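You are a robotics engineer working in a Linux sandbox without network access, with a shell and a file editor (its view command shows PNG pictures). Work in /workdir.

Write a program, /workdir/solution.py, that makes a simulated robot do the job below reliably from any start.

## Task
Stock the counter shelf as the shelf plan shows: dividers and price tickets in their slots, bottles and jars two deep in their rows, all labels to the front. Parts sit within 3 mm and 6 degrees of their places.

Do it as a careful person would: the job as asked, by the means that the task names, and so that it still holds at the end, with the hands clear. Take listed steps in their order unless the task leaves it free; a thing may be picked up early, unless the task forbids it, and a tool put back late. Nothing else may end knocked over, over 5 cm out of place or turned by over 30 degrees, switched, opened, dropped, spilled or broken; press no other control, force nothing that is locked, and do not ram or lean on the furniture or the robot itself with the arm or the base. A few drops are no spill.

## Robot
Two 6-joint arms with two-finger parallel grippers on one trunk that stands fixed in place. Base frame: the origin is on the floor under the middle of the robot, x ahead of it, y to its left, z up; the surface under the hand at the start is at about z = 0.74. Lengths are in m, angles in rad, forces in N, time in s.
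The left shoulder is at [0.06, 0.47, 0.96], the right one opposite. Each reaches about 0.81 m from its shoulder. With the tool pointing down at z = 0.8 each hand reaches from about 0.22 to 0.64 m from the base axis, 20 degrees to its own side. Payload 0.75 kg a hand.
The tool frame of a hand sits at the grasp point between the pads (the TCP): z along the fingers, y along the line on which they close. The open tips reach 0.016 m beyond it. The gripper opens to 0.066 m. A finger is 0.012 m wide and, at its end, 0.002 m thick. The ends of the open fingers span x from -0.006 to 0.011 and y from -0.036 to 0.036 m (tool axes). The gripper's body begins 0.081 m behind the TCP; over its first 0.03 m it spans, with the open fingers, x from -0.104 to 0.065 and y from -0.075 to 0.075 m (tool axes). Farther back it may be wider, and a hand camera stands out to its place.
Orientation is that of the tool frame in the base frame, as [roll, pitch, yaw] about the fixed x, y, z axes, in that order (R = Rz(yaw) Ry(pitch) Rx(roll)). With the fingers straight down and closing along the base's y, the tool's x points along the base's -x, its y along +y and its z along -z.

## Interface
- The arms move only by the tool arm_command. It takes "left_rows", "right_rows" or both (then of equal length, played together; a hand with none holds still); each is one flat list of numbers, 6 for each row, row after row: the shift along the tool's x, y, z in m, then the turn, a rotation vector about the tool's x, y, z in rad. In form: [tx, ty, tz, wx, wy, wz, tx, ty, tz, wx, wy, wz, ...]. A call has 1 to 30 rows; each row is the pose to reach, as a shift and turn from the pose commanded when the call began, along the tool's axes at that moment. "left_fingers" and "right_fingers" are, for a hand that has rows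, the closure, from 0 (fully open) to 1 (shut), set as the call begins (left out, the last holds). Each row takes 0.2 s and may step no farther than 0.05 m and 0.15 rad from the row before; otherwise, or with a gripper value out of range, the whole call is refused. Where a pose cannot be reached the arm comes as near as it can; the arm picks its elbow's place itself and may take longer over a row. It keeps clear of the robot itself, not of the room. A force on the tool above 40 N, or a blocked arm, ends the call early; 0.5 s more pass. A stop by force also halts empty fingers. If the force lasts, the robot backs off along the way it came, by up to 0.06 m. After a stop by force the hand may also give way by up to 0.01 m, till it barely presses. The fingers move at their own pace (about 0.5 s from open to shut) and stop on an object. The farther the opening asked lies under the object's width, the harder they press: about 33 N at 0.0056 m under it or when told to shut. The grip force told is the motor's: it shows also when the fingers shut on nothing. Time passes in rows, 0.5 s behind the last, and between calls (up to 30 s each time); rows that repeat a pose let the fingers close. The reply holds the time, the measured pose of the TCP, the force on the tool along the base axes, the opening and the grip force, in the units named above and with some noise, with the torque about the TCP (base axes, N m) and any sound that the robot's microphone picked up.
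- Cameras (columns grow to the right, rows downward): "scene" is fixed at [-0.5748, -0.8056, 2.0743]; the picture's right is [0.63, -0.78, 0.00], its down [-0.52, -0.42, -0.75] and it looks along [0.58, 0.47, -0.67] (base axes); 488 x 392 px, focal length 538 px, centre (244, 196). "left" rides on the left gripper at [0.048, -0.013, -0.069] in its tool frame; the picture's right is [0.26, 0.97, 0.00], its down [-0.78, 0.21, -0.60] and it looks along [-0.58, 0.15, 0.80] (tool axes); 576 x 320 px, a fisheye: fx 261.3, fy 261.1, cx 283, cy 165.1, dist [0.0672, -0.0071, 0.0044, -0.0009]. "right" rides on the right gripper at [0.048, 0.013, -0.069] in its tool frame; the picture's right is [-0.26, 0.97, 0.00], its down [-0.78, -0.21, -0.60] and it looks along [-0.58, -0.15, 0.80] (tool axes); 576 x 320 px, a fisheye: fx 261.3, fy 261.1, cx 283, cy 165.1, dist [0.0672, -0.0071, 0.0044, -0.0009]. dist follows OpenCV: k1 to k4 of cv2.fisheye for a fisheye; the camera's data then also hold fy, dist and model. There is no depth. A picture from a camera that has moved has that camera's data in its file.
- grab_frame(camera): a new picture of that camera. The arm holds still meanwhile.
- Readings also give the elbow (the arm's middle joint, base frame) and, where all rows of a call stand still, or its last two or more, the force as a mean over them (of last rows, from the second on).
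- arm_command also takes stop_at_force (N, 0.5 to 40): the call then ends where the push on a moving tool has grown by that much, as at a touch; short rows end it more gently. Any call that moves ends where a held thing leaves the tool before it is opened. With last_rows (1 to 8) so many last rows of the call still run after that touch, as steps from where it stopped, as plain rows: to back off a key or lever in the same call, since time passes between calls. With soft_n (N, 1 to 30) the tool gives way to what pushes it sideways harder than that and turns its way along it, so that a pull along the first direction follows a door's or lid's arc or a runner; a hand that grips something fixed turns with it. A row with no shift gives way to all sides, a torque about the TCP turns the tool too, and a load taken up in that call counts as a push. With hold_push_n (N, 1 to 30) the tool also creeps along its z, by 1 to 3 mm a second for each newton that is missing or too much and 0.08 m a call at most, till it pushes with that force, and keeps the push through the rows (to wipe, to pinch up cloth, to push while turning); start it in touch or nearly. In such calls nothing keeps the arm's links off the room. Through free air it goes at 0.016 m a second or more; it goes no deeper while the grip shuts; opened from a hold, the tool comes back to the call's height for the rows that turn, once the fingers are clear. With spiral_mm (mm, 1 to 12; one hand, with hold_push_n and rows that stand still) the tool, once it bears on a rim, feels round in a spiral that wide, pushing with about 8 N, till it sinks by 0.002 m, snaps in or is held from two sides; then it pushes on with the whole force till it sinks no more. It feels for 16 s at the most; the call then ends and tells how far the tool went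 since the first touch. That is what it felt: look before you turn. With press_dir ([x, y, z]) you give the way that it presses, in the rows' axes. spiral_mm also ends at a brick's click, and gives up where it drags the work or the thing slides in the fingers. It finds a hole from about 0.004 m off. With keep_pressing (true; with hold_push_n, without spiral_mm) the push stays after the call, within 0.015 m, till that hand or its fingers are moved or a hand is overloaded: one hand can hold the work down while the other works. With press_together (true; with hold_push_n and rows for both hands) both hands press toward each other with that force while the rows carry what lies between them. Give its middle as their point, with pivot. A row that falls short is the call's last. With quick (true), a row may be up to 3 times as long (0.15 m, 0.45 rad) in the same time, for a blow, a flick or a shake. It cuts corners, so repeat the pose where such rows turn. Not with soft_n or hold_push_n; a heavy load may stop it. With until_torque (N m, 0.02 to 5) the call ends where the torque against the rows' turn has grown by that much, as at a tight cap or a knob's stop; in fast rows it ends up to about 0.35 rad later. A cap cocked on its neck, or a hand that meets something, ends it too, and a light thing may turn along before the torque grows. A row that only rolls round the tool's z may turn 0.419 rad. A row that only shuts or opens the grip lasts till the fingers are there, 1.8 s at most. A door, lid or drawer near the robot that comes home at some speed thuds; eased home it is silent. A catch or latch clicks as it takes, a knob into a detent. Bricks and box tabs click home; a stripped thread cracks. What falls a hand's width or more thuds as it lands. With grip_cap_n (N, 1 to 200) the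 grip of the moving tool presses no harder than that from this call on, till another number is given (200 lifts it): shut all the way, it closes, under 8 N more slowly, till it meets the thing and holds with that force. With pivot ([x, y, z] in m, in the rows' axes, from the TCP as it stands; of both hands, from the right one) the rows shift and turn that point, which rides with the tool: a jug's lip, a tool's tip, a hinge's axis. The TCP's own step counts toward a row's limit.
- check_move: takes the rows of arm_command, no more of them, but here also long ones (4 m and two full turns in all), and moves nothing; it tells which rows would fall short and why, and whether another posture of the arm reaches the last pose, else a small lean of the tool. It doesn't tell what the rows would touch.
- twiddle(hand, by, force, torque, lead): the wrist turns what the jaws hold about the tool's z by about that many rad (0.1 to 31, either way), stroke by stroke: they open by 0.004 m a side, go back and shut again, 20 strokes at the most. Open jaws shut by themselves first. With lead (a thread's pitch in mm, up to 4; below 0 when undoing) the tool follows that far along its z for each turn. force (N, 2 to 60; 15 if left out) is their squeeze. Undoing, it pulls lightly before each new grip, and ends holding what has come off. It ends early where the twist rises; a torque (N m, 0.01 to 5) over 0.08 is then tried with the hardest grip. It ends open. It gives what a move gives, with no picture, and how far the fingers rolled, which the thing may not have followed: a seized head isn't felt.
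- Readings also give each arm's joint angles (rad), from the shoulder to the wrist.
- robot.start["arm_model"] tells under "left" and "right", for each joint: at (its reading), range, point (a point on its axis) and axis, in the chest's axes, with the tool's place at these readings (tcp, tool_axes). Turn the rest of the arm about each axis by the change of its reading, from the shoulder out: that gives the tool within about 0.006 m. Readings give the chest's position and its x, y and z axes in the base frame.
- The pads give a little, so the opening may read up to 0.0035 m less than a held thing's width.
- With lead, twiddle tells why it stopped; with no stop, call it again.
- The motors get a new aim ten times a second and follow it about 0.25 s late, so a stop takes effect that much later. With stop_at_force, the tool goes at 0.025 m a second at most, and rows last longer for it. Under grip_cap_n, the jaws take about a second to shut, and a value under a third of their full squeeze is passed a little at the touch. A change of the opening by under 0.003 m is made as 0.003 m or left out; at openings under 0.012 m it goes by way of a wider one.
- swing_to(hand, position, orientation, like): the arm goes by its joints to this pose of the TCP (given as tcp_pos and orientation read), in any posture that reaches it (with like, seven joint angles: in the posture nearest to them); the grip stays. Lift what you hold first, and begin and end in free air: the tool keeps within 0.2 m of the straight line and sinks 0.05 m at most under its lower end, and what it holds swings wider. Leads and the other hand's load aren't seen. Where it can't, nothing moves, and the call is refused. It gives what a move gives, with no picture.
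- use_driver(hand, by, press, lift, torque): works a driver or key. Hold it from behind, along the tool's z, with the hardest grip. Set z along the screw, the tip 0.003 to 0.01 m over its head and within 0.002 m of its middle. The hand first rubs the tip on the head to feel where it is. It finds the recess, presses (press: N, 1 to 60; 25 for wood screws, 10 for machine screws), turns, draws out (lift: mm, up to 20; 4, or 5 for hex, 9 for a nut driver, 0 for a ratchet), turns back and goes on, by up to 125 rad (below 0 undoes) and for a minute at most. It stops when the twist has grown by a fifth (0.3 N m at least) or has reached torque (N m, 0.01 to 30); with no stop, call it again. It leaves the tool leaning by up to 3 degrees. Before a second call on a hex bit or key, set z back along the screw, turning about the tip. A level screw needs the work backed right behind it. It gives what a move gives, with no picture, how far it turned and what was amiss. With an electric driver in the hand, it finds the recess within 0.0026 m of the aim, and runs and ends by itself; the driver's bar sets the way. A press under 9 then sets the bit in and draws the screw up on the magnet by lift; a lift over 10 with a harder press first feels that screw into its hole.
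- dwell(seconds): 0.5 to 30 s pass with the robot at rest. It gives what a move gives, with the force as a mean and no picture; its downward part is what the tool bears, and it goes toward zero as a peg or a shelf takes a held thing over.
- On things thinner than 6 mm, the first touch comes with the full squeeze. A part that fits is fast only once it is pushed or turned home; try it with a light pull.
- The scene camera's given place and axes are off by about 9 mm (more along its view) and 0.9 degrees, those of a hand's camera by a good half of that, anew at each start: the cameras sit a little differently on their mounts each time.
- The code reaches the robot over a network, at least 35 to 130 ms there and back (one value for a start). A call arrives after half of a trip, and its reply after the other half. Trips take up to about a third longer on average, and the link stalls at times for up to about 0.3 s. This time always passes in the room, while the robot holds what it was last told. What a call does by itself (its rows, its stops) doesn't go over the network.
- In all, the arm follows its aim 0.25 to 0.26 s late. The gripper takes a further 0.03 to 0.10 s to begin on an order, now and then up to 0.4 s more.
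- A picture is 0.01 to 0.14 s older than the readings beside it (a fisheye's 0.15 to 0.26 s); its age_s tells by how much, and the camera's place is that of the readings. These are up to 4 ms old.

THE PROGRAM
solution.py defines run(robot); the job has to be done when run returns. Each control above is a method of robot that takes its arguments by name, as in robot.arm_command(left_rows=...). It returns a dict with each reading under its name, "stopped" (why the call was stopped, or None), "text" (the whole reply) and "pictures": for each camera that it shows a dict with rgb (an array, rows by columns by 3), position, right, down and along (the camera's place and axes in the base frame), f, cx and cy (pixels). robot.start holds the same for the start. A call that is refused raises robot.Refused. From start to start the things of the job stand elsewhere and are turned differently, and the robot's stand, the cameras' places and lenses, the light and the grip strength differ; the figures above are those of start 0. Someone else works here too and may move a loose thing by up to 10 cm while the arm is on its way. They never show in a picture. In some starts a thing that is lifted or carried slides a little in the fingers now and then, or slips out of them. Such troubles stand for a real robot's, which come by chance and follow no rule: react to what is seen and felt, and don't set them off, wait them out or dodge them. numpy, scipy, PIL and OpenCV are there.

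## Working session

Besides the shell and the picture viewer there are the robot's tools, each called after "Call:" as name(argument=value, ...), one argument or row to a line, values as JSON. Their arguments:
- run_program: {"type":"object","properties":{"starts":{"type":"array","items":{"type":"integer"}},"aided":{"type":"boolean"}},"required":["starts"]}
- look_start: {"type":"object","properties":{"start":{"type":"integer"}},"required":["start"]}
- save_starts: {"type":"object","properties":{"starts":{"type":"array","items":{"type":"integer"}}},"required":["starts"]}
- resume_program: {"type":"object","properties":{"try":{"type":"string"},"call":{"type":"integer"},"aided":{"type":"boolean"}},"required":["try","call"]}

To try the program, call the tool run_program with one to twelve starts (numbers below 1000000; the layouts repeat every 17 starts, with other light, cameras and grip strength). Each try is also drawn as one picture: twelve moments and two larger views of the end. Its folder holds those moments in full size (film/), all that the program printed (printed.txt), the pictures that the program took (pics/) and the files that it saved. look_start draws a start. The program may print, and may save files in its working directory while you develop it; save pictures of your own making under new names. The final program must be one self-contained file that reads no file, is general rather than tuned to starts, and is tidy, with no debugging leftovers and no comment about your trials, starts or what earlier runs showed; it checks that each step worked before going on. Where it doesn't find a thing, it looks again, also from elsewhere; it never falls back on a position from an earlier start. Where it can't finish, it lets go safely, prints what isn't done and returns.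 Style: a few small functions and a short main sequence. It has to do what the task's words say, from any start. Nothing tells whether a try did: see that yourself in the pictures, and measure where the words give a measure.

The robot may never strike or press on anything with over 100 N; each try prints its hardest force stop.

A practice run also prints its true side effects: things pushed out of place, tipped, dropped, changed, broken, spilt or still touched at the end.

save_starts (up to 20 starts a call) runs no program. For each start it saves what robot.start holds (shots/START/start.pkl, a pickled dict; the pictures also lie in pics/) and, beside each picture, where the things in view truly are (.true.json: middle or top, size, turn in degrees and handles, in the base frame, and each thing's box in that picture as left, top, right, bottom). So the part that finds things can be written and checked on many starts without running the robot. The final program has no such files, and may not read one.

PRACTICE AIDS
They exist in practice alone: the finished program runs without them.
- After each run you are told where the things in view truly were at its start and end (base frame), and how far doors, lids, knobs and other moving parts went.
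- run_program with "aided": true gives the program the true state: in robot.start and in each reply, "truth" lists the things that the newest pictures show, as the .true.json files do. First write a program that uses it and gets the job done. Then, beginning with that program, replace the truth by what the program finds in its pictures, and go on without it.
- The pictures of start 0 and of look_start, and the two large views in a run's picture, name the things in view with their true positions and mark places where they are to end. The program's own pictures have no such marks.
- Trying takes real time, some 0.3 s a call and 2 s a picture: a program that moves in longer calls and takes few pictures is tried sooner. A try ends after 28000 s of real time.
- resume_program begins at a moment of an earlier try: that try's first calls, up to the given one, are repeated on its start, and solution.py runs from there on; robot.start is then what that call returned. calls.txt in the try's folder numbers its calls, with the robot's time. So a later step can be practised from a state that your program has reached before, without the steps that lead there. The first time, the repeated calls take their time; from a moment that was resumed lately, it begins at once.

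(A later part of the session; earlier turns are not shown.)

View /workdir/shots/10/pics/000_scene.png

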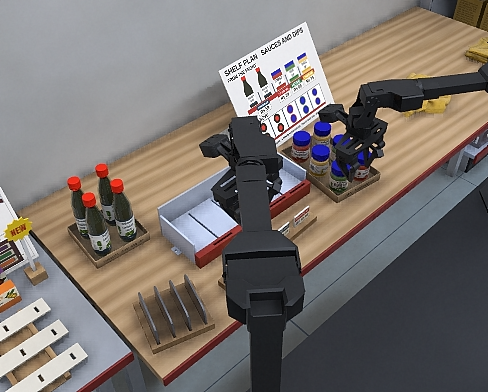

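```bash
cd /workdir && ls && wc -l src/*.py && cat src/a_geometry.py src/c_arm.py
```

```text
build.py
cam.py
dev
ex1.py
ex2.py
ex3.py
kin.py
lib.py
mlib.py
mont.py
off.py
ov.py
pics
plot.py
runs
shots
solution.py
src
start0
tl.py
tmp
vis.py
  197 src/a_geometry.py
  113 src/b_view.py
  293 src/c_arm.py
  196 src/d_shelf.py
  194 src/e_things.py
   42 src/f_aLabels.py
  139 src/f_containers.py
  118 src/g_scene.py
  136 src/h_plan.py
  211 src/i_moves.py
  150 src/j_main.py
 1789 total
"""Stock the counter shelf: dividers, price tickets, bottles and jars, as the shelf plan shows.

All places are in the shelf's frame: origin under the middle of the red rail's front, x into the
shelf, y to the left, z up from the floor. Each arm first calibrates itself on the shelf's edges.
"""
from contextlib import suppress

import cv2
import numpy as np
from scipy.ndimage import gaussian_filter1d
from scipy.spatial.transform import Rotation

X, Y, Z = np.eye(3)


class Trouble(Exception):
    """A step did not work."""


# ---------------------------------------------------------------- poses

def turn(axis, angle):
    """Rotation matrices about axis 0, 1 or 2, for any array of angles."""
    R = np.zeros(np.shape(angle) + (3, 3))
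    i, j = (axis + 1) % 3, (axis + 2) % 3
    R[..., axis, axis] = 1
    R[..., i, i] = R[..., j, j] = np.cos(angle)
    R[..., j, i] = np.sin(angle)
    R[..., i, j] = -np.sin(angle)
    return R


def pose(p=(0, 0, 0), R=np.eye(3)):
    p, R = np.asarray(p, float), np.asarray(R, float)
    T = np.zeros(np.broadcast_shapes(p.shape[:-1], R.shape[:-2]) + (4, 4))
    T[..., :3, :3], T[..., :3, 3], T[..., 3, 3] = R, p, 1
    return T


def upright(x, y, z, yaw=0.):
    return pose((x, y, z), turn(2, yaw))


def inv(T):
    return np.linalg.inv(T)


def apply(T, points):
    return np.asarray(points, float) @ np.swapaxes(T[..., :3, :3], -1, -2) + (T[..., None, :3, 3] if T.ndim > 2 else T[:3, 3])


def shifted(T, by):
    return pose(T[..., :3, 3] + by, T[..., :3, :3])


def nudge(T, twist):
    """T after a shift and a turn along its own axes."""
    return T @ pose(twist[:3], cv2.Rodrigues(np.array(twist[3:6], float))[0])


def between(A, B):
    """The twist with which nudge takes A to B."""
    D = inv(A) @ B
    return np.concatenate([D[..., :3, 3], Rotation.from_matrix(D[..., :3, :3]).as_rotvec()], -1)


def yaw_of(T):
    return np.arctan2(T[..., 1, 0], T[..., 0, 0])


def wrap(angle):
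    return (angle + np.pi) % (2 * np.pi) - np.pi


def unit(v):
    return v / np.linalg.norm(v, axis=-1, keepdims=True)


def aim(heading, tilt, roll=0.):
    """Tool axes leaning by tilt from straight down toward heading. At roll 0 the camera is underneath."""
    return turn(2, heading) @ turn(1, np.pi - np.asarray(tilt)) @ turn(2, roll)


def lattice(*axes):
    return np.stack(np.meshgrid(*axes, indexing='ij'), -1).reshape(-1, len(axes))


def jacobian(f, x, step=1e-5):
    r = f(x)
    return r, np.stack([(f(x + step * e) - r) / step for e in np.eye(len(x))], -1)


def solve(f, spread, x=None, rounds=3, outlier=1.):
    """Robust least squares on f(x), with x held near zero by its spread. Gives x, its information and f(x)."""
    spread = np.asarray(spread, float)
    x = np.zeros(len(spread)) if x is None else x
    for _ in range(rounds):
        r, J = jacobian(f, x)
        w = 1 / (1 + (r / outlier) ** 2)
        H = J.T @ (J * w[:, None]) + np.diag(spread ** -2)
        x = x - np.linalg.solve(H, J.T @ (w * r) + x / spread ** 2)
    return x, H, f(x)


# ---------------------------------------------------------------- solids

def block(low, high, T=np.eye(4)):
    """A solid is its middle's pose, its half sizes and a radius that is added round about its z."""
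    low, high = np.array(low, float), np.array(high, float)
    return T @ pose((low + high) / 2), abs(high - low) / 2, 0.


def column(radius, low, high, T):
    return T @ pose((0, 0, (low + high) / 2)), np.array([0, 0, (high - low) / 2]), radius


def ball(middle, radius):
    return pose(middle), np.zeros(3), radius


def skin(solid):
    """Points spread over a solid's surface."""
    T, half, radius = solid
    grid = lattice(np.linspace(-1, 1, 3 if radius else 5), (-1, 0, 1), (-1, 0, 1))
    return apply(T, grid * half + radius * unit(grid * (1, 1, 0) + 1e-9))


def distance(points, solid):
    T, half, radius = solid
    if not half.any():
        return np.linalg.norm(points - T[:3, 3], axis=-1) - radius
    d = abs((points - T[:3, 3]) @ T[:3, :3]) - half
    side = np.hypot(np.maximum(d[..., 0], 0), np.maximum(d[..., 1], 0)) - radius
    return np.hypot(np.maximum(side, 0), np.maximum(d[..., 2], 0)) + np.minimum(np.maximum(side, d[..., 2]), 0)


def gap(points, radii, solids, most=.04):
    """The least distance from balls to solids, up to most."""
    out = np.full(points.shape[:-2], most)
    if points.size:
        low, high = points.reshape((-1,) + points.shape[-2:]).min(0), points.reshape((-1,) + points.shape[-2:]).max(0)
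        for T, half, radius in solids:
            size = abs(T[:3, :3]) @ half + radius + most + radii[:, None]
            near = ((low < T[:3, 3] + size) & (high > T[:3, 3] - size)).all(1)
            if near.any():
                out = np.minimum(out, (distance(points[..., near, :], (T, half, radius)) - radii[near]).min(-1))
    return out


def hidden(eye, points, solids):
    """Which points lie behind one of the solids, as seen from eye."""
    out = np.zeros(np.broadcast_shapes(np.shape(eye), points.shape)[:-1], bool)
    for T, half, radius in solids:
        start, way = (eye - T[:3, 3]) @ T[:3, :3], (points - eye) @ T[:3, :3] + 1e-12
        size = half + (radius, radius, 0 if half.any() else radius)
        a, b = (-size - start) / way, (size - start) / way
        enter, leave = np.minimum(a, b), np.maximum(a, b)
        if radius:
            flat = (way[..., :2] ** 2).sum(-1)
            mid = -(way * start)[..., :2].sum(-1) / flat
            spread = np.sqrt(np.maximum(mid ** 2 - ((start[..., :2] ** 2).sum(-1) - radius ** 2) / flat, 0))
            enter[..., 0], leave[..., 0] = mid - spread, mid + spread
        enter, leave = enter.max(-1), leave.min(-1)
        out |= (enter < leave) & (leave > 0) & (enter < 1 - .002 / np.linalg.norm(way, axis=-1))
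    return out


# ---------------------------------------------------------------- kinematics

LIMITS = np.array([[-3.054, -1.815, .035, -3.054, -1.833, -3.054], [3.054, 1.222, 3.107, 3.054, 1.85, 3.054]])
UPPER_ARM, ELBOW_BEND, FOREARM, HAND = np.hypot(.0595, .3), np.arctan2(.0595, .3), .3, .1998


def shoulder(side):
    return np.array([.06, .47 * side, .96])


def links(side, q):
    """Frames of the elbow, the wrist and the tool for joint angles q, in the base frame."""
    upper = turn(2, -side * q[..., 0]) @ turn(1, q[..., 1])
    elbow = pose(shoulder(side) + upper @ (.0595, 0, .3), upper @ turn(1, q[..., 2]))
    wrist = elbow @ pose((0, 0, FOREARM), turn(2, -side * q[..., 3]) @ turn(1, q[..., 4]))
    return elbow, wrist, wrist @ pose((0, 0, HAND), turn(2, -side * q[..., 5]))


def inverse_kinematics(side, T):
    """Joint angles for tool poses T, with the elbow up and the wrist bent forward; nan out of reach."""
    w = T[..., :3, 3] - HAND * T[..., :3, 2] - shoulder(side)
    heading, r = np.arctan2(w[..., 1], w[..., 0]), np.hypot(w[..., 0], w[..., 1])
    c = (r ** 2 + w[..., 2] ** 2 - UPPER_ARM ** 2 - FOREARM ** 2) / (2 * UPPER_ARM * FOREARM)
    bend = np.arccos(np.where(abs(c) < 1, c, np.nan))
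    lean = np.arctan2(r, w[..., 2]) - np.arctan2(FOREARM * np.sin(bend), UPPER_ARM + FOREARM * c)
    M = np.swapaxes(turn(2, heading) @ turn(1, lean + bend), -1, -2) @ T[..., :3, :3]
    return np.stack([-side * heading, lean - ELBOW_BEND, bend + ELBOW_BEND, -side * np.arctan2(M[..., 1, 2], M[..., 0, 2]),
                     np.arccos(np.clip(M[..., 2, 2], -1, 1)), -side * np.arctan2(M[..., 2, 1], -M[..., 2, 0])], -1)


# ---------------------------------------------------------------- an arm

OPEN, PAD, ELBOW_ROOM = .066, np.array([.004, 0, .011]), .014
# Balls (x, y, z, radius) in the tool frame: along a finger's two ridges and its knuckle, and in the left hand's body.
FINGER_BALLS = np.array([(x, 1 + .22 * d, 15 - d, 1.5 + .2 * d) for d in (0, 3, 7, 12, 18, 25, 34, 45, 58)
                         for x in (8, -.14 * d)] + [(17, 14, -53, 13), (10, 14, -70, 14), (-13, 14, -62, 14)]) / 1000
HAND_BALLS = np.array([(0, y, -102, 26) for y in (-54, -27, 0, 27, 54)] + [(52, -13, -82, 15), (36, -13, -95, 13)]
                      + [(-80, y, -118, 27) for y in (-14, 14)] + [(-48, 0, -125, 26), (0, 0, -150, 42), (0, 0, -200, 45)]) / 1000
# The trunk in the base frame: its bar, and the two shoulders on it.
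TRUNK = [block((-.3, -.62, 0), (.177, .62, .84))] + [solid for side in (1, -1) for solid in (
    block((-.1, .4 * side, 0), (.162, .54 * side, .9)), column(.08, -.2, .06, pose(shoulder(side))))]


def hand_balls(opening, side):
    return (np.vstack([*both_fingers(FINGER_BALLS[:, :3], opening), HAND_BALLS[:, :3] * (1, side, 1)]),
            np.r_[FINGER_BALLS[:, 3], FINGER_BALLS[:, 3], HAND_BALLS[:, 3]])


def comfort(q):
    """How far joint angles keep from their limits, a straight elbow and a straight wrist; -1 out of reach."""
    margins = np.concatenate([q - LIMITS[0] - .08, LIMITS[1] - q - (.08, .04, .08, .08, .08, .08), (q[..., 2:3] - ELBOW_BEND - .18) * .45, q[..., 4:5] - .18], -1)
    return np.nan_to_num(margins.min(-1), nan=-1)


def smooth(path):
    return comfort(path).min() > -.07 and abs(np.diff(path, axis=0)).max() < .3


class Arm:
    """One arm with its calibration. q is what the motors read, T the true place of the tool, hold the load's place in it."""

    def __init__(self, robot, name):
        self.robot, self.name, self.side = robot, name, 1 if name == 'left' else -1
        self.base, self.offset = np.eye(4), np.zeros(6)
        along, right = unit(np.array([-.577, .153 * self.side, .802])), np.array([.256 * self.side, .967, 0])
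        right = unit(right - along * (right @ along))
        self.mount = pose((.048, -.013 * self.side, -.0695), np.c_[right, np.cross(along, right), along])
        self.heading, self.bias = np.ones(6), np.zeros(6)
        self.other = self.load = self.hold = self.open_view = None
        self.stopped = False
        self.read(robot.start)
        self.command = self.target = self.q

    def read(self, reply):
        """Take the readings; the finer reading of the TCP smooths the encoders' steps."""
        q = np.delete(reply[self.name + '_joint angles'], 2)
        at = np.array(reply[self.name + '_tcp_pos'])
        self.q = q + solve(lambda d: (links(self.side, q + d)[2][:3, 3] - at) / .00015, [.0006] * 6, rounds=1, outlier=1e3)[0]
        self.opening = reply[self.name + '_opening']
        if self.load:
            self.load.T = self.T @ self.hold

    def hear(self, reply):
        """Take the readings of both arms, since one that rests still creeps."""
        self.other.read(reply)
        self.read(reply)

    def tool(self, q):
        return self.base @ links(self.side, q + self.offset)[2]

    @property
    def T(self):
        return self.tool(self.q)

    @property
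    def shoulder(self):
        return apply(self.base, shoulder(self.side))

    def home(self, R=None):
        """The posture with the hand before its shoulder, pointing down or with these axes."""
        T = self.base @ pose((.24, .47 * self.side, 1.06), aim(0, 0))
        return self.joints(T if R is None else pose(T[:3, 3], R))

    def joints(self, T):
        return inverse_kinematics(self.side, inv(self.base) @ T) - self.offset

    def drawn_in(self, T, stretch=.595):
        """Tool poses moved level toward the shoulder as far as it takes to bring them within reach."""
        w = T[..., :3, 3] - HAND * T[..., :3, 2] - self.shoulder
        out = np.hypot(w[..., 0], w[..., 1])
        too_far = np.maximum(out - np.sqrt(np.maximum(stretch ** 2 - w[..., 2] ** 2, 0)), 0)
        return shifted(T, -w * (1, 1, 0) * (too_far / out)[..., None])

    def raised(self, T, height):
        """Joint angles for a tool pose, with only the shoulder lifted by this height."""
        return self.joints(T) - np.eye(6)[1] * height / np.hypot(*(T[:2, 3] - self.shoulder[:2]))

    def balls(self, q, opening):
        """Middles and radii of balls that fill the forearm, the fingers and the hand."""
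        elbow, _, tool = (self.base @ T for T in links(self.side, q + self.offset))
        forearm = apply(elbow, np.outer(np.linspace(.05, FOREARM, 7), Z))
        local, radii = hand_balls(opening, self.side)
        return np.concatenate([forearm, apply(tool, local)], -2), np.r_[[.04] * 7, radii]

    def solids(self, q=None, opening=None, room=0):
        balls = self.balls(self.q if q is None else q, self.opening if opening is None else opening)
        return [ball(middle, radius + room) for middle, radius in zip(*balls)]

    def clearance(self, q, opening, solids, load=None):
        """The room between the arm and the solids or the trunk. The load's pose is given in the tool frame."""
        solids = [*solids, *((self.base @ T, half, radius) for T, half, radius in TRUNK)]
        room = gap(*self.balls(q, opening), solids)
        for points in map(skin, load.solids() if load else ()):
            room = np.minimum(room, gap(apply(self.tool(q), points), np.zeros(len(points)), solids))
        return room

    def look(self):
        return View(self.robot.grab_frame(camera=self.name)['pictures'][self.name], self)

    def lag(self, q, heading):
        """By how much joints that move this way rest off their command, from friction and weight."""
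        out = np.hypot(*(links(self.side, q)[1][:2, 3] - shoulder(self.side)[:2]))
        rising = np.array([.002, .012 + .066 * out, .016, .002, .002, .003])
        falling = np.array([-.002, .004, .001, -.001, -.002, -.003])
        torque = -jacobian(lambda q: self.tool(q)[2:3, 3], q)[1][0] * self.load.WEIGHT if self.load else 0
        return np.where(heading < 0, rising, falling) + torque * np.array([0, .008, 0, .035, .02, 0]) + self.bias

    def swing(self, q):
        """Go by the joints; from then on the pose that the robot holds as commanded is known."""
        T = links(self.side, q)[2]
        try:
            self.hear(self.robot.swing_to(hand=self.name, position=T[:3, 3].tolist(), like=np.insert(q, 2, 0).tolist(),
                                          orientation=Rotation.from_matrix(T[:3, :3]).as_euler('xyz').tolist()))
        except self.robot.Refused as refusal:
            raise Trouble(f'the {self.name} arm cannot swing: {refusal}')
        self.command, self.target, self.stopped = q, self.q, False

    def send(self, commands, opening=None):
        """Play joint commands as rows, putting in more rows where a step would be too long."""
        rows, options = [self.command], {}
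        for q in commands:
            step = between(*links(self.side, np.array([rows[-1], q]))[2])
            count = int(max(np.linalg.norm(step[:3]) / .04, np.linalg.norm(step[3:]) / .12)) + 1
            rows += list(np.linspace(rows[-1], q, count + 1)[1:])
        if opening is not None:
            options[self.name + '_fingers'] = float(np.clip(1 - opening / OPEN, 0, 1))
        for first in range(0, len(rows) - 1, 30):
            poses = links(self.side, np.array(rows[first:first + 31]))[2]
            options[self.name + '_rows'] = between(poses[0], poses[1:]).ravel().tolist()
            reply = self.robot.arm_command(**options)
            self.hear(reply)
            self.command = rows[first + len(poses) - 1]
            if reply['stopped'] or 'out of reach' in reply['text']:
                self.command, self.target, self.stopped = self.q, self.q, True
                raise Trouble(f'the {self.name} arm has stopped: {reply["stopped"] or "out of reach"}')

    def grip(self, opening):
        self.send([self.command] * 2, opening)

    def holds(self, thing):
        return abs(self.opening - thing.GRIPPED) < .002 + .05 * thing.GRIPPED

    def follow(self, path, pressing=False):
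        """Lead the joints along a path, with each command set ahead by the joint's lag. A pressing arm keeps its shoulder's weight on."""
        commands, before = [], self.target
        for q in path:
            moving = abs(q - before) > .001
            self.heading = np.where(moving, np.sign(q - before), self.heading)
            self.heading[1] = 1 if pressing else self.heading[1]
            before = np.where(moving, q, before)
            commands.append(q - self.lag(q, self.heading))
        self.target = path[-1]
        self.send(commands + commands[-1:])

    def straight(self, q, goal):
        """Joint angles along the tool's straight way from q to a pose."""
        start = self.tool(q)
        step = between(start, goal)
        t = np.linspace(0, 1, int(max(np.linalg.norm(step[:3]) / .005, np.linalg.norm(step[3:]) / .03)) + 2)[:, None]
        return self.joints(start @ pose(t * step[:3], Rotation.from_rotvec(t * step[3:]).as_matrix()))

    def paced(self, path, pace):
        """The path in rows that each move the tool by about pace."""
        T = self.tool(path)
        step = between(T[:-1], T[1:])
        size = np.max([np.linalg.norm(step[:, :3], axis=1), np.linalg.norm(step[:, 3:], axis=1) / 3, abs(np.diff(path, axis=0)).max(1) / 4], 0)
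        length = np.r_[0, np.cumsum(size + 1e-9)]
        at = np.linspace(0, length[-1], int(length[-1] / pace) + 2)[1:]
        return np.stack([np.interp(at, length, joint) for joint in path.T], 1)

    def line(self, goal, pace=.012, pressing=False):
        path = self.straight(self.target, goal)
        if np.isnan(path).any():
            raise Trouble(f'the {self.name} arm does not reach that far')
        self.follow(self.paced(path, pace), pressing)

    def ease(self, q, pace):
        """Go to a posture nearby, with all joints moving evenly."""
        self.follow(self.paced(np.array([self.target, q]), pace))

    def rise(self, height):
        self.line(self.drawn_in(shifted(self.tool(self.target), Z * height), .604), .005)

    def miss(self, target, point):
        """How far a point of the tool frame rests off the arc on which the shoulder lowers it through its place, and how far above."""
        now, there, lower = apply(self.tool(np.array([self.q, target, target + np.eye(6)[1] * .001])), [point])[:, 0]
        return now - there - (lower - there) * (1, 1, 0) * (now - there)[2] / (lower - there)[2]

    def settle(self, target, point, within, tries=5):
        """Rest with a point of the tool frame at its place for these joint angles. Joints stick, so each try starts afresh from above."""
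        goal = self.tool(target)
        back = self.joints(self.drawn_in(shifted(goal, Z * .008), .604)) - target
        back[2:] = np.copysign(np.maximum(abs(back[2:]), .014), back[2:])
        for attempt in range(tries + 1):
            if attempt:
                self.follow([target + back * s for s in (1, 1, .7, .45, .25, .1, 0)])
            else:
                self.ease(target, .004)
            miss = self.miss(target, point)
            if np.linalg.norm(miss / within) < 1:
                return
            if attempt and np.linalg.norm(miss) > .012:
                raise Trouble(f'the {self.name} hand is held up by something')
            self.bias = self.bias + .5 * (self.q - target).clip(-.02, .02)

    def levelled(self, path):
        """A path with the wrist set so that what is upright at its start stays upright."""
        T = self.tool(path)
        up = T[:, :3, :3] @ T[0, 2, :3]
        swing = unit(np.cross(up, Z) + 1e-12) * np.arccos(up[:, 2:].clip(-1, 1))
        R = Rotation.from_rotvec(swing - np.linspace(0, 1, len(path))[:, None] * swing[-1]).as_matrix() @ T[:, :3, :3]
        return self.joints(pose(T[:, :3, 3] + HAND * (R[:, :, 2] - T[:, :3, 2]), R))

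    def across(self, start, goal, load):
        """The joints' even way between two postures, with a load kept level if the wrist allows it or the load asks for it."""
        path = np.linspace(start, goal, 40)
        level = self.levelled(path) if load else path
        return path if load and load.MAY_TILT and not smooth(level) else level

    def direct_route(self, start, goal, solids, opening, load):
        """Legs of a clear way between two postures: up, back or aside, then across, and down again."""
        ends = self.tool(np.array([start, goal]))
        margins = np.minimum(self.clearance(np.array([start, goal]), opening, solids, load) - .004, .018)
        for aside, height in lattice((0, .08 * self.side), np.arange(ends[:, 2, 3].min(), 1.25, .025)):
            for back, stretch in (0, .602), (0, .56), (0, .5), (.07, .58):
                away = np.outer(np.maximum(height - ends[:, 2, 3], 0), Z) - back * ends[:, :3, 2] + aside * Y
                tops = self.drawn_in(shifted(ends, away), stretch)
                up, down = self.straight(start, tops[0]), self.straight(goal, tops[1])[::-1]
                if smooth(up) and smooth(down):
                    legs = up, self.across(up[-1], down[0], load), down
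                    if smooth(legs[1]) and all(self.clearance(legs[k], opening, solids, load).min() > margin
                                               for k, margin in ((1, .018), (0, margins[0]), (2, margins[1]))):
                        return [leg for leg in legs if np.ptp(leg, axis=0).max() > .01] or [np.array([start, goal])]
        return None

    def route(self, start, goal, solids, opening=OPEN, load=None):
        """Legs of a clear way between two postures, by way of home where need be; None if there is none."""
        if np.isnan([start, goal]).any():
            return None
        legs = self.direct_route(start, goal, solids, opening, load)
        if legs:
            return legs
        home = self.home(self.tool(start)[:3, :3] if load else None)
        legs = comfort(home) > 0 and self.direct_route(start, home, solids, opening, load)
        rest = legs and self.direct_route(home, goal, solids, opening, load)
        return legs + rest if rest else None

    def way_to(self, goal, solids):
        return self.route(self.target, goal, solids, self.opening, self.load and type(self.load)(self.hold))

    def go(self, goal, solids):
        """Go to a posture by a clear way, more slowly with a load."""
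        legs = self.way_to(goal, solids)
        if legs is None:
            raise Trouble(f'the {self.name} arm finds no clear way')
        self.bias = np.zeros(6)
        self.follow(np.vstack([np.vstack([self.paced(leg, .024 if self.load else .036), leg[-1]]) for leg in legs]))

    def face(self, marks, toward, reach, solids):
        """Go where the camera shows the marks past the fingers, as nearly as can be from this far off in the direction toward.
        Tells whether there is such a place."""
        choices = lattice(np.radians(np.arange(-180, 180, 12)), np.radians(np.arange(0, 111, 10)), np.radians([0, 90, 180, 270]),
                          (-.3, -.08, .15), (.8, 1, 1.25, 1.6, 2.1))
        R = aim(*choices[:, :3].T)
        camera = R @ self.mount[:3, :3]
        back = -camera @ turn(0, -choices[:, 3])[:, :, 2:]
        eyes = np.mean(marks, 0) + back[..., 0] * reach * choices[:, 4:]
        q = self.joints(pose(eyes - R @ self.mount[:3, 3], R))
        cost = (3 * ((back[..., 0] - unit(np.array(toward, float))) ** 2).sum(1) + abs(np.log(choices[:, 4])) + .3 * abs(choices[:, 3] + .08)
                + .05 * abs(q - self.q).sum(1) + .1 * np.maximum(abs(q[:, 3]) - 1.5, 0))
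        fit = np.flatnonzero(comfort(q) > 0)
        fit = fit[np.argsort(cost[fit])][:2000]
        fit = fit[self.clearance(q[fit], OPEN, solids) > .022]
        shown = self.open_view.sees(self.open_view.project((marks - eyes[fit, None]) @ camera[fit], np.eye(4)))
        screens = [solid for solid in solids if solid[1].any() and distance(marks, solid).min() > 0]
        shown &= ~hidden(eyes[fit, None], marks, screens + self.other.solids())
        for k in fit[np.argsort(cost[fit] - 3 * shown.mean(1))][:12]:
            if self.route(self.target, q[k], solids):
                if self.opening < OPEN - .003:
                    self.grip(OPEN)
                self.go(q[k], solids)
                return True
        return False
```

```bash
cd /workdir && cat src/h_plan.py src/i_moves.py
```

```text
# ---------------------------------------------------------------- choosing grasps

def backed_off(T):
    """The tool's pose before it takes a thing and after it has left it."""
    return shifted(T, .02 * Z - .042 * T[..., :3, 2])


def grasps_of(thing):
    """The grasps that keep the hand itself off a thing, and their costs, which are shaken up anew after each failure."""
    grasps, costs = thing.grasps()
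    costs = costs + np.random.default_rng(thing.failures).uniform(0, .2 * min(thing.failures, 3), len(costs))
    for side in (1, -1):
        points, radii = hand_balls(thing.OPENING, side)
        fit = gap(apply(grasps.reshape(len(costs), -1, 4, 4)[:, 0], points), radii, thing.solids(np.eye(4))) > .003
        grasps, costs = grasps[fit], costs[fit]
    return grasps, costs


def strain(arm, T, thing, solids):
    """How hard it is for the arm to take or leave a thing with each of these tool poses: 0 at ease, inf not at all."""
    q = arm.joints(np.array([T, backed_off(T), lifted(thing, T)]))
    ease = np.minimum((comfort(q).min(0) + .03) / .25, 1)
    for posture in q[:2]:
        fit = ease > 0
        ease[fit] = np.minimum(ease[fit], (arm.clearance(posture[fit], thing.OPENING, solids) - .002) / .01)
    return np.where(ease > 0, (1 - ease) ** 2, np.inf)


def lifted(thing, T):
    """A pose raised by as much as draws the thing clear of what it stands in."""
    return shifted(T, Z * thing.LIFT)


def can_carry(scene, arm, thing, grasp, goal):
    return arm.route(*arm.joints(np.array([lifted(thing, thing.T), lifted(thing, goal)]) @ grasp), FIXTURES + scene.goods(thing),
                     thing.OPENING, type(thing)(inv(grasp))) is not None


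def plan_container(scene, thing, goal):
    """The arm, the grasp and the place for a container's next move. Where one move cannot turn the label far enough,
    it is set down on the way, where it stood or on a free place of the shelf."""
    grasps, costs = grasps_of(thing)
    solids, step = FIXTURES + scene.goods(thing), 2 * np.pi / TURNS
    needed = wrap(yaw_of(goal) - yaw_of(thing.T))
    steps = round(needed / step)
    rolled = (np.arange(TURNS)[:, None] + np.arange(TURNS)) % TURNS
    free = [p for p in lattice(ROWS, sum(LANES.values(), ()), [thing.SHELVED])
            if scene.vacant(pose(p), thing) and np.linalg.norm(p - goal[:3, 3]) > .01]
    start = upright(*thing.T[:3, 3], steps * step - needed)

    def strains(T):
        """By arm, tilt and roll, and heading: the cost, and the angles of the two joints that roll."""
        return np.stack([np.dstack([strain(arm, T @ grasps, thing, solids) + costs[:, None], arm.joints(T @ grasps)[..., 3::2]])
                         for arm in scene.arms]).transpose(3, 0, 1, 2).astype(np.float32)

    def moves(a, b):
        """Costs by turn, arm, tilt and roll, and heading. No joint can roll the long way round with the load upright."""
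        b = np.moveaxis(b[..., rolled], 3, 1)
        return np.where((abs(a[1] - b[1]) > np.pi) | (abs(a[2] - b[2]) > np.pi), np.inf, 1 + a[0] + b[0])

    first, places, there = strains(start), [], []
    for more in [goal[:3, 3]], [thing.T[:3, 3], *free]:
        places, there = places + more, there + [strains(pose(p)) for p in more]
        hops = np.array([[moves(a, b).min((1, 2, 3)) for b in there] for a in there])
        to_go = np.full((len(places), TURNS), np.inf)
        to_go[0, 0] = 0
        for _ in range(5):
            to_go = np.minimum(to_go, (hops[..., None] + to_go[:, rolled[-np.arange(TURNS)]]).min((1, 2)))
        total = np.array([moves(first, b) + rest[(steps - np.arange(TURNS)) % TURNS, None, None, None] for b, rest in zip(there, to_go)])
        for _ in range(12):
            place, by, hand, k, heading = np.unravel_index(total.argmin(), total.shape)
            if total.min() > (2.3 if len(places) == 1 else 99):
                break
            grasp = inv(thing.T) @ start @ grasps[k, heading]
            target = upright(*places[place], yaw_of(goal) + (by - steps) * step)
            if can_carry(scene, scene.arms[hand], thing, grasp, target):
                return scene.arms[hand], grasp, target
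            total[place, :, hand, k, np.arange(heading - 2, heading + 3) % TURNS] = np.inf
    raise Trouble(f'no hand can bring the {thing} to its place')


def entry(thing, slot, hold, dip):
    """The tool's pose that puts a plate's lower corner nearest to the fingers at the mouth of a slot, a little in from its end,
    with the plate dipped by this angle. Gives that corner in the tool frame, and the way toward that end."""
    near = np.copysign(1, apply(inv(hold), PAD)[0])
    corner = np.array([near * thing.LENGTH / 2, 0, -thing.HEIGHT])
    tilted = pose(corner + (-near * thing.INSET, 0, thing.SUNK), turn(1, near * dip)) @ pose(-corner)
    return slot @ tilted @ inv(hold), apply(hold, corner), near * slot[:3, 0]


def slot_strain(scene, arm, thing, slot, grasps):
    entering = np.array([entry(thing, slot, inv(grasp), thing.DIP)[0] for grasp in grasps])
    return np.maximum(*(strain(arm, T, thing, FIXTURES + scene.goods(thing)) for T in (slot @ grasps, entering)))


def meeting_place(scene):
    """Where a plate goes from one hand to the other, in free air between the shoulders."""
    return upright(*(scene.arms[0].shoulder + scene.arms[1].shoulder)[:2] / 2 + (.27, 0), .95, -np.pi / 2)


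def taking_costs(giver, q, thing, T, grasps, costs):
    """Add to the costs of the grasps what it takes the other hand to get hold of a plate at T, with the giver in the posture q."""
    fit, costs = costs < np.inf, costs.copy()
    costs[fit] += strain(giver.other, T @ grasps[fit], thing, giver.solids(q, thing.OPENING))
    return costs


def onward_costs(scene, arm, thing, place, passes, grasps, costs):
    """Add to the costs of the grasps what it takes to get a plate from this hand into its slot, with so many hand-overs."""
    if not passes:
        return costs + np.min([slot_strain(scene, arm, thing, slot, grasps) for slot in thing.ways(place)], 0)
    meeting, (takes, later) = meeting_place(scene), grasps_of(thing)
    later = onward_costs(scene, arm.other, thing, place, passes - 1, takes, later)
    costs = costs + .3 + strain(arm, meeting @ grasps, thing, FIXTURES + scene.goods(thing))
    for k in np.flatnonzero(costs < np.inf):
        costs[k] += taking_costs(arm, arm.joints(meeting @ grasps[k]), thing, meeting, takes, later).min()
    return costs


def plan_plate(scene, thing, place):
    """The arm and the grasp with which to pick a plate up, unless it is held already, and how often to hand it over."""
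    holder, best = scene.holder(thing), (np.inf,)
    for passes in range(3):
        for arm in [holder] if holder else scene.arms:
            if holder:
                grasps, costs = inv(arm.hold)[None], np.array([0. if passes else thing.failures - 1])
            else:
                grasps, costs = grasps_of(thing)
                costs = costs + strain(arm, thing.T @ grasps, thing, FIXTURES + scene.goods(thing))
            costs = onward_costs(scene, arm, thing, place, passes, grasps, costs)
            best = min(best, (costs.min(), arm, grasps[costs.argmin()], passes), key=lambda plan: plan[0])
        if best[0] < .6 * (passes + 1):
            break
    if best[0] == np.inf:
        raise Trouble(f'no hand can bring the {thing} to its slot')
    return best[1:]


# ---------------------------------------------------------------- moves

LEVEL_TWISTS = lattice(*[np.linspace(-.008, .008, 17)] * 2, [0], [0], [0], np.radians(np.arange(-4, 5)))
PLANE_TWISTS = lattice(np.linspace(-.012, .012, 17), [0], np.linspace(-.012, .012, 17), [0], np.radians(np.arange(-10, 11)), [0])


def slid(hold, toward):
    """A hold after as much of the change toward another as a load can make by sliding and turning between the pads."""
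    pad = pose(PAD)
    return nudge(pad, between(pad, toward @ inv(hold) @ pad) * (1, 0, 1, 0, 1, 0)) @ inv(pad) @ hold


def refine(scene, thing, views, frame=None):
    """Fit a thing's pose afresh: as one that stands, or as one that slides and turns in the xz plane of a frame."""
    solids, holder = UNDERFOOT + scene.goods(thing), scene.holder(thing)
    frame = holder.T @ pose(PAD) if holder else frame
    frame, twists, spread = (thing.T, LEVEL_TWISTS, thing.STANDING) if frame is None else (frame, PLANE_TWISTS, thing.HELD)
    T, share = thing.track(views, solids, frame, spread, thing.search(views, solids, frame, twists))
    if share < .45:
        raise Trouble(f'the {thing} is not seen where it should be')
    if holder:
        hold = slid(holder.hold, inv(holder.T) @ T)
        if np.linalg.norm(thing.marks(hold) - thing.marks(holder.hold), axis=1).max() > thing.PLAY:
            holder.hold = hold
    thing.T = holder.T @ holder.hold if holder else T


def read_label(scene, thing, views):
    """Set a container's name and the turn about its axis from its label; in a hand, only if that turn is well off."""
    solids, holder = UNDERFOOT + scene.goods(thing), scene.holder(thing)
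    if holder or not thing.label_read:
        thing.identify(views, solids)
    angle, score = thing.read_label(views, solids)
    thing.label_read |= score > .6
    if score > .6 and (abs(angle) > .17 or not holder):
        thing.T = thing.T @ upright(0, 0, 0, angle)
        if holder:
            holder.hold = inv(holder.T) @ thing.T


def look_again(scene, thing, arm):
    """Pictures of a thing in or under this hand: the other hand's, and its own unless that shows the thing edge-on."""
    return [scene.anchored(hand.look()) for hand in (arm.other, arm)[:1 if isinstance(thing, Plate) else 2]]


def inspect(scene, arm, place=None, tools=()):
    """Let the other hand look at the load from the side, and fit where it sits in the fingers. That hand keeps clear of
    the place where the load is to go, and of the tool poses that this will take."""
    thing, other = arm.load, arm.other
    later = thing.solids(place) + [solid for T in tools for solid in arm.solids(arm.joints(arm.drawn_in(T, .604)), thing.OPENING, ELBOW_ROOM)]
    side = arm.T[:3, 1] * np.sign(arm.T[:3, 1] @ (other.shoulder - thing.T[:3, 3] - .3 * X))
    toward = side + (-.5, 0, .5) + np.random.default_rng(thing.failures).normal(0, .35, 3) * bool(thing.failures)
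    if not other.face(np.vstack([thing.marks(), thing.marks(place)[::2]]), toward, .1 + thing.HEIGHT / 2, scene.obstacles(other) + later):
        raise Trouble(f'the {other.name} arm finds no place to look from')
    views = look_again(scene, thing, arm)
    refine(scene, thing, views)
    return views


def take(scene, arm, thing, grasp):
    """Close a hand on a thing, after one more look from just before it if it stands free."""
    arm.grip(thing.OPENING)
    arm.go(arm.joints(backed_off(thing.T @ grasp)), scene.obstacles(arm, 0))
    if not scene.holder(thing):
        refine(scene, thing, [arm.look()])
    arm.line(thing.T @ grasp)
    arm.settle(arm.target, PAD, (.0015, .0015, .003), 3)
    arm.grip(0)
    if not arm.holds(thing):
        raise Trouble(f'the {arm.name} hand has not caught the {thing}')
    arm.load, arm.hold = thing, slid(inv(grasp), inv(arm.T) @ thing.T)


def pick(scene, arm, thing, grasp):
    scene.park(arm.other)
    take(scene, arm, thing, grasp)
    arm.rise(thing.LIFT)


def carry(scene, arm, T):
    """Bring the load to this pose."""
    scene.park(arm.other)
    arm.go(arm.joints(T @ inv(arm.hold)), scene.obstacles(arm))


def release(arm, away=None):
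    """Open a hand and draw it back, or shift it by away."""
    thing, arm.load, T = arm.load, None, arm.tool(arm.target)
    arm.grip(thing.OPENING)
    arm.line(backed_off(T) if away is None else shifted(T, away), .008)


def hand_over(scene, giver, place, passes):
    """Pass a plate to the other hand, which takes it as suits its slot and the hand-overs that are to follow."""
    thing, taker, (grasps, costs) = giver.load, giver.other, grasps_of(giver.load)
    carry(scene, giver, meeting_place(scene))
    inspect(scene, giver)
    costs = taking_costs(giver, giver.q, thing, thing.T, grasps, onward_costs(scene, taker, thing, place, passes, grasps, costs))
    if costs.min() == np.inf:
        raise Trouble(f'the {taker.name} hand cannot take the {thing} over')
    take(scene, taker, thing, grasps[costs.argmin()])
    release(giver, .08 * giver.side * Y + .015 * Z)


def bear_down(arm, tool, point, deepest):
    """Lower a point of the tool frame through its place till it bears on something with a few newtons, or is this deep."""
    free = arm.miss(arm.target, point)[2]
    for depth in np.arange(-.001, deepest + .008, .0015):
        arm.follow([arm.raised(tool, -depth)])
        trailing = arm.miss(arm.target, point)[2]
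        if trailing > max(free, 0) + .0025 or depth - trailing > deepest:
            break


def slide_in(arm, slot):
    """Lower one corner of a plate into a slot. If it lands on the rim, sweep it across with the arm's upright joint alone, which keeps
    the pressure on, till it drops in. Then draw it to the slot's end, lower the other corner and push. Tells whether it went in."""
    thing = arm.load
    tool, corner, along = entry(thing, slot, arm.hold, thing.DIP)
    axes, dip = np.array([along, slot[:3, 1], -Z]), thing.DIP * thing.LENGTH

    def corner_now():
        return axes @ (apply(arm.T, corner) - apply(tool, corner))

    def move(to, pace=.002, tool=tool):
        arm.line(shifted(tool, to @ axes), pace, pressing=True)
        return corner_now()[2]

    arm.line(shifted(tool, Z * .01))
    arm.settle(arm.raised(tool, .003), corner, abs(slot[:3, :3]) @ (.002, .0007, .002), 3)
    bear_down(arm, tool, corner, .003)
    lever = axes[1] @ np.cross(Z, slot[:3, 3] - arm.shoulder) * -arm.side
    for aside in .002, -.002, .004, -.004:
        if corner_now()[2] < .002:
            arm.ease(arm.target + ((aside - corner_now()[1]) / lever, .001, 0, 0, 0, 0), .0008)
    along, aside, depth = corner_now()
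    if depth < .001 or move((along, aside, .6 * dip + .001)) < .0025:
        return False
    move((thing.INSET + .0025, aside, .6 * dip + .002))
    move((thing.INSET + .002, aside, dip + .003))
    move((thing.INSET + .001, aside, thing.SUNK + .004), .003, entry(thing, slot, arm.hold, 0)[0])
    return thing.off(slot) < 1


def insert(scene, arm, place):
    """Put the plate that a hand holds into its slot."""
    thing = arm.load
    slot = min(thing.ways(place), key=lambda slot: slot_strain(scene, arm, thing, slot, inv(arm.hold)[None])[0])
    for _ in range(3):
        carry(scene, arm, lifted(thing, slot))
        seated = slot @ inv(arm.hold)
        inspect(scene, arm, slot, (entry(thing, slot, arm.hold, thing.DIP)[0], seated, backed_off(seated)))
        if slide_in(arm, slot):
            refine(scene, thing, look_again(scene, thing, arm))
            if thing.off(place) < 1:
                release(arm)
                return refine(scene, thing, look_again(scene, thing, arm), thing.T)
        arm.rise(thing.LIFT)
    raise Trouble(f'the {thing} does not go into its slot')


def touch_down(arm, tool, foot):
    """Lower a point of the tool frame onto the floor where this tool pose puts it, and rest it there."""
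    arm.line(shifted(tool, Z * .014), .008)
    arm.settle(arm.raised(tool, .005), foot, (.001, .001, .003))
    for depth in .005, .008, .011:
        arm.ease(arm.raised(tool, -depth), .0015)
        if apply(arm.T, foot)[2] < FLOOR + .003:
            break


def lower(arm, tool):
    """Stand the load down with this tool pose, again if its foot comes down amiss, and let go."""
    thing, foot = arm.load, apply(arm.hold, (0, 0, -arm.load.HEIGHT))
    place = apply(tool, foot)
    arm.line(lifted(thing, tool))
    for _ in range(3):
        touch_down(arm, tool, foot)
        miss = (apply(arm.T, foot) - place) * (1, 1, 0)
        if np.linalg.norm(miss) < .0012:
            break
        tool = shifted(tool, -.5 * miss.clip(-.002, .002))
    standing = upright(*apply(arm.T, foot)[:2], thing.SHELVED, yaw_of(thing.T))
    release(arm)
    thing.T = standing


def set_down(scene, arm, place):
    """Stand a container on a place, with its label turned as nearly as the arm can as the place asks."""
    thing = arm.load
    carry(scene, arm, lifted(thing, place))
    standing = place @ inv(arm.hold)
    read_label(scene, thing, inspect(scene, arm, place, (standing, backed_off(standing))))
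    wrong = yaw_of(inv(place) @ thing.T) + np.radians(np.arange(-14, 15))
    tools = shifted(place, .001 * Z) @ pose((0, 0, 0), turn(2, wrong)) @ inv(arm.hold)
    lower(arm, tools[np.argmin(abs(wrap(wrong)) + 9 * strain(arm, tools, thing, FIXTURES + scene.goods(thing)).clip(1, 2))])
    views = look_again(scene, thing, arm)
    refine(scene, thing, views)
    read_label(scene, thing, views)


def put_away(scene, arm):
    """Give up on a load: bring it over its place if that can be done, lower it till it bears, and let go."""
    thing = arm.load
    with suppress(Trouble):
        carry(scene, arm, lifted(thing, thing.target))
    while arm.T[2, 3] < arm.tool(arm.target)[2, 3] + .01:
        arm.line(shifted(arm.tool(arm.target), -.006 * Z), .003)
    release(arm)
```

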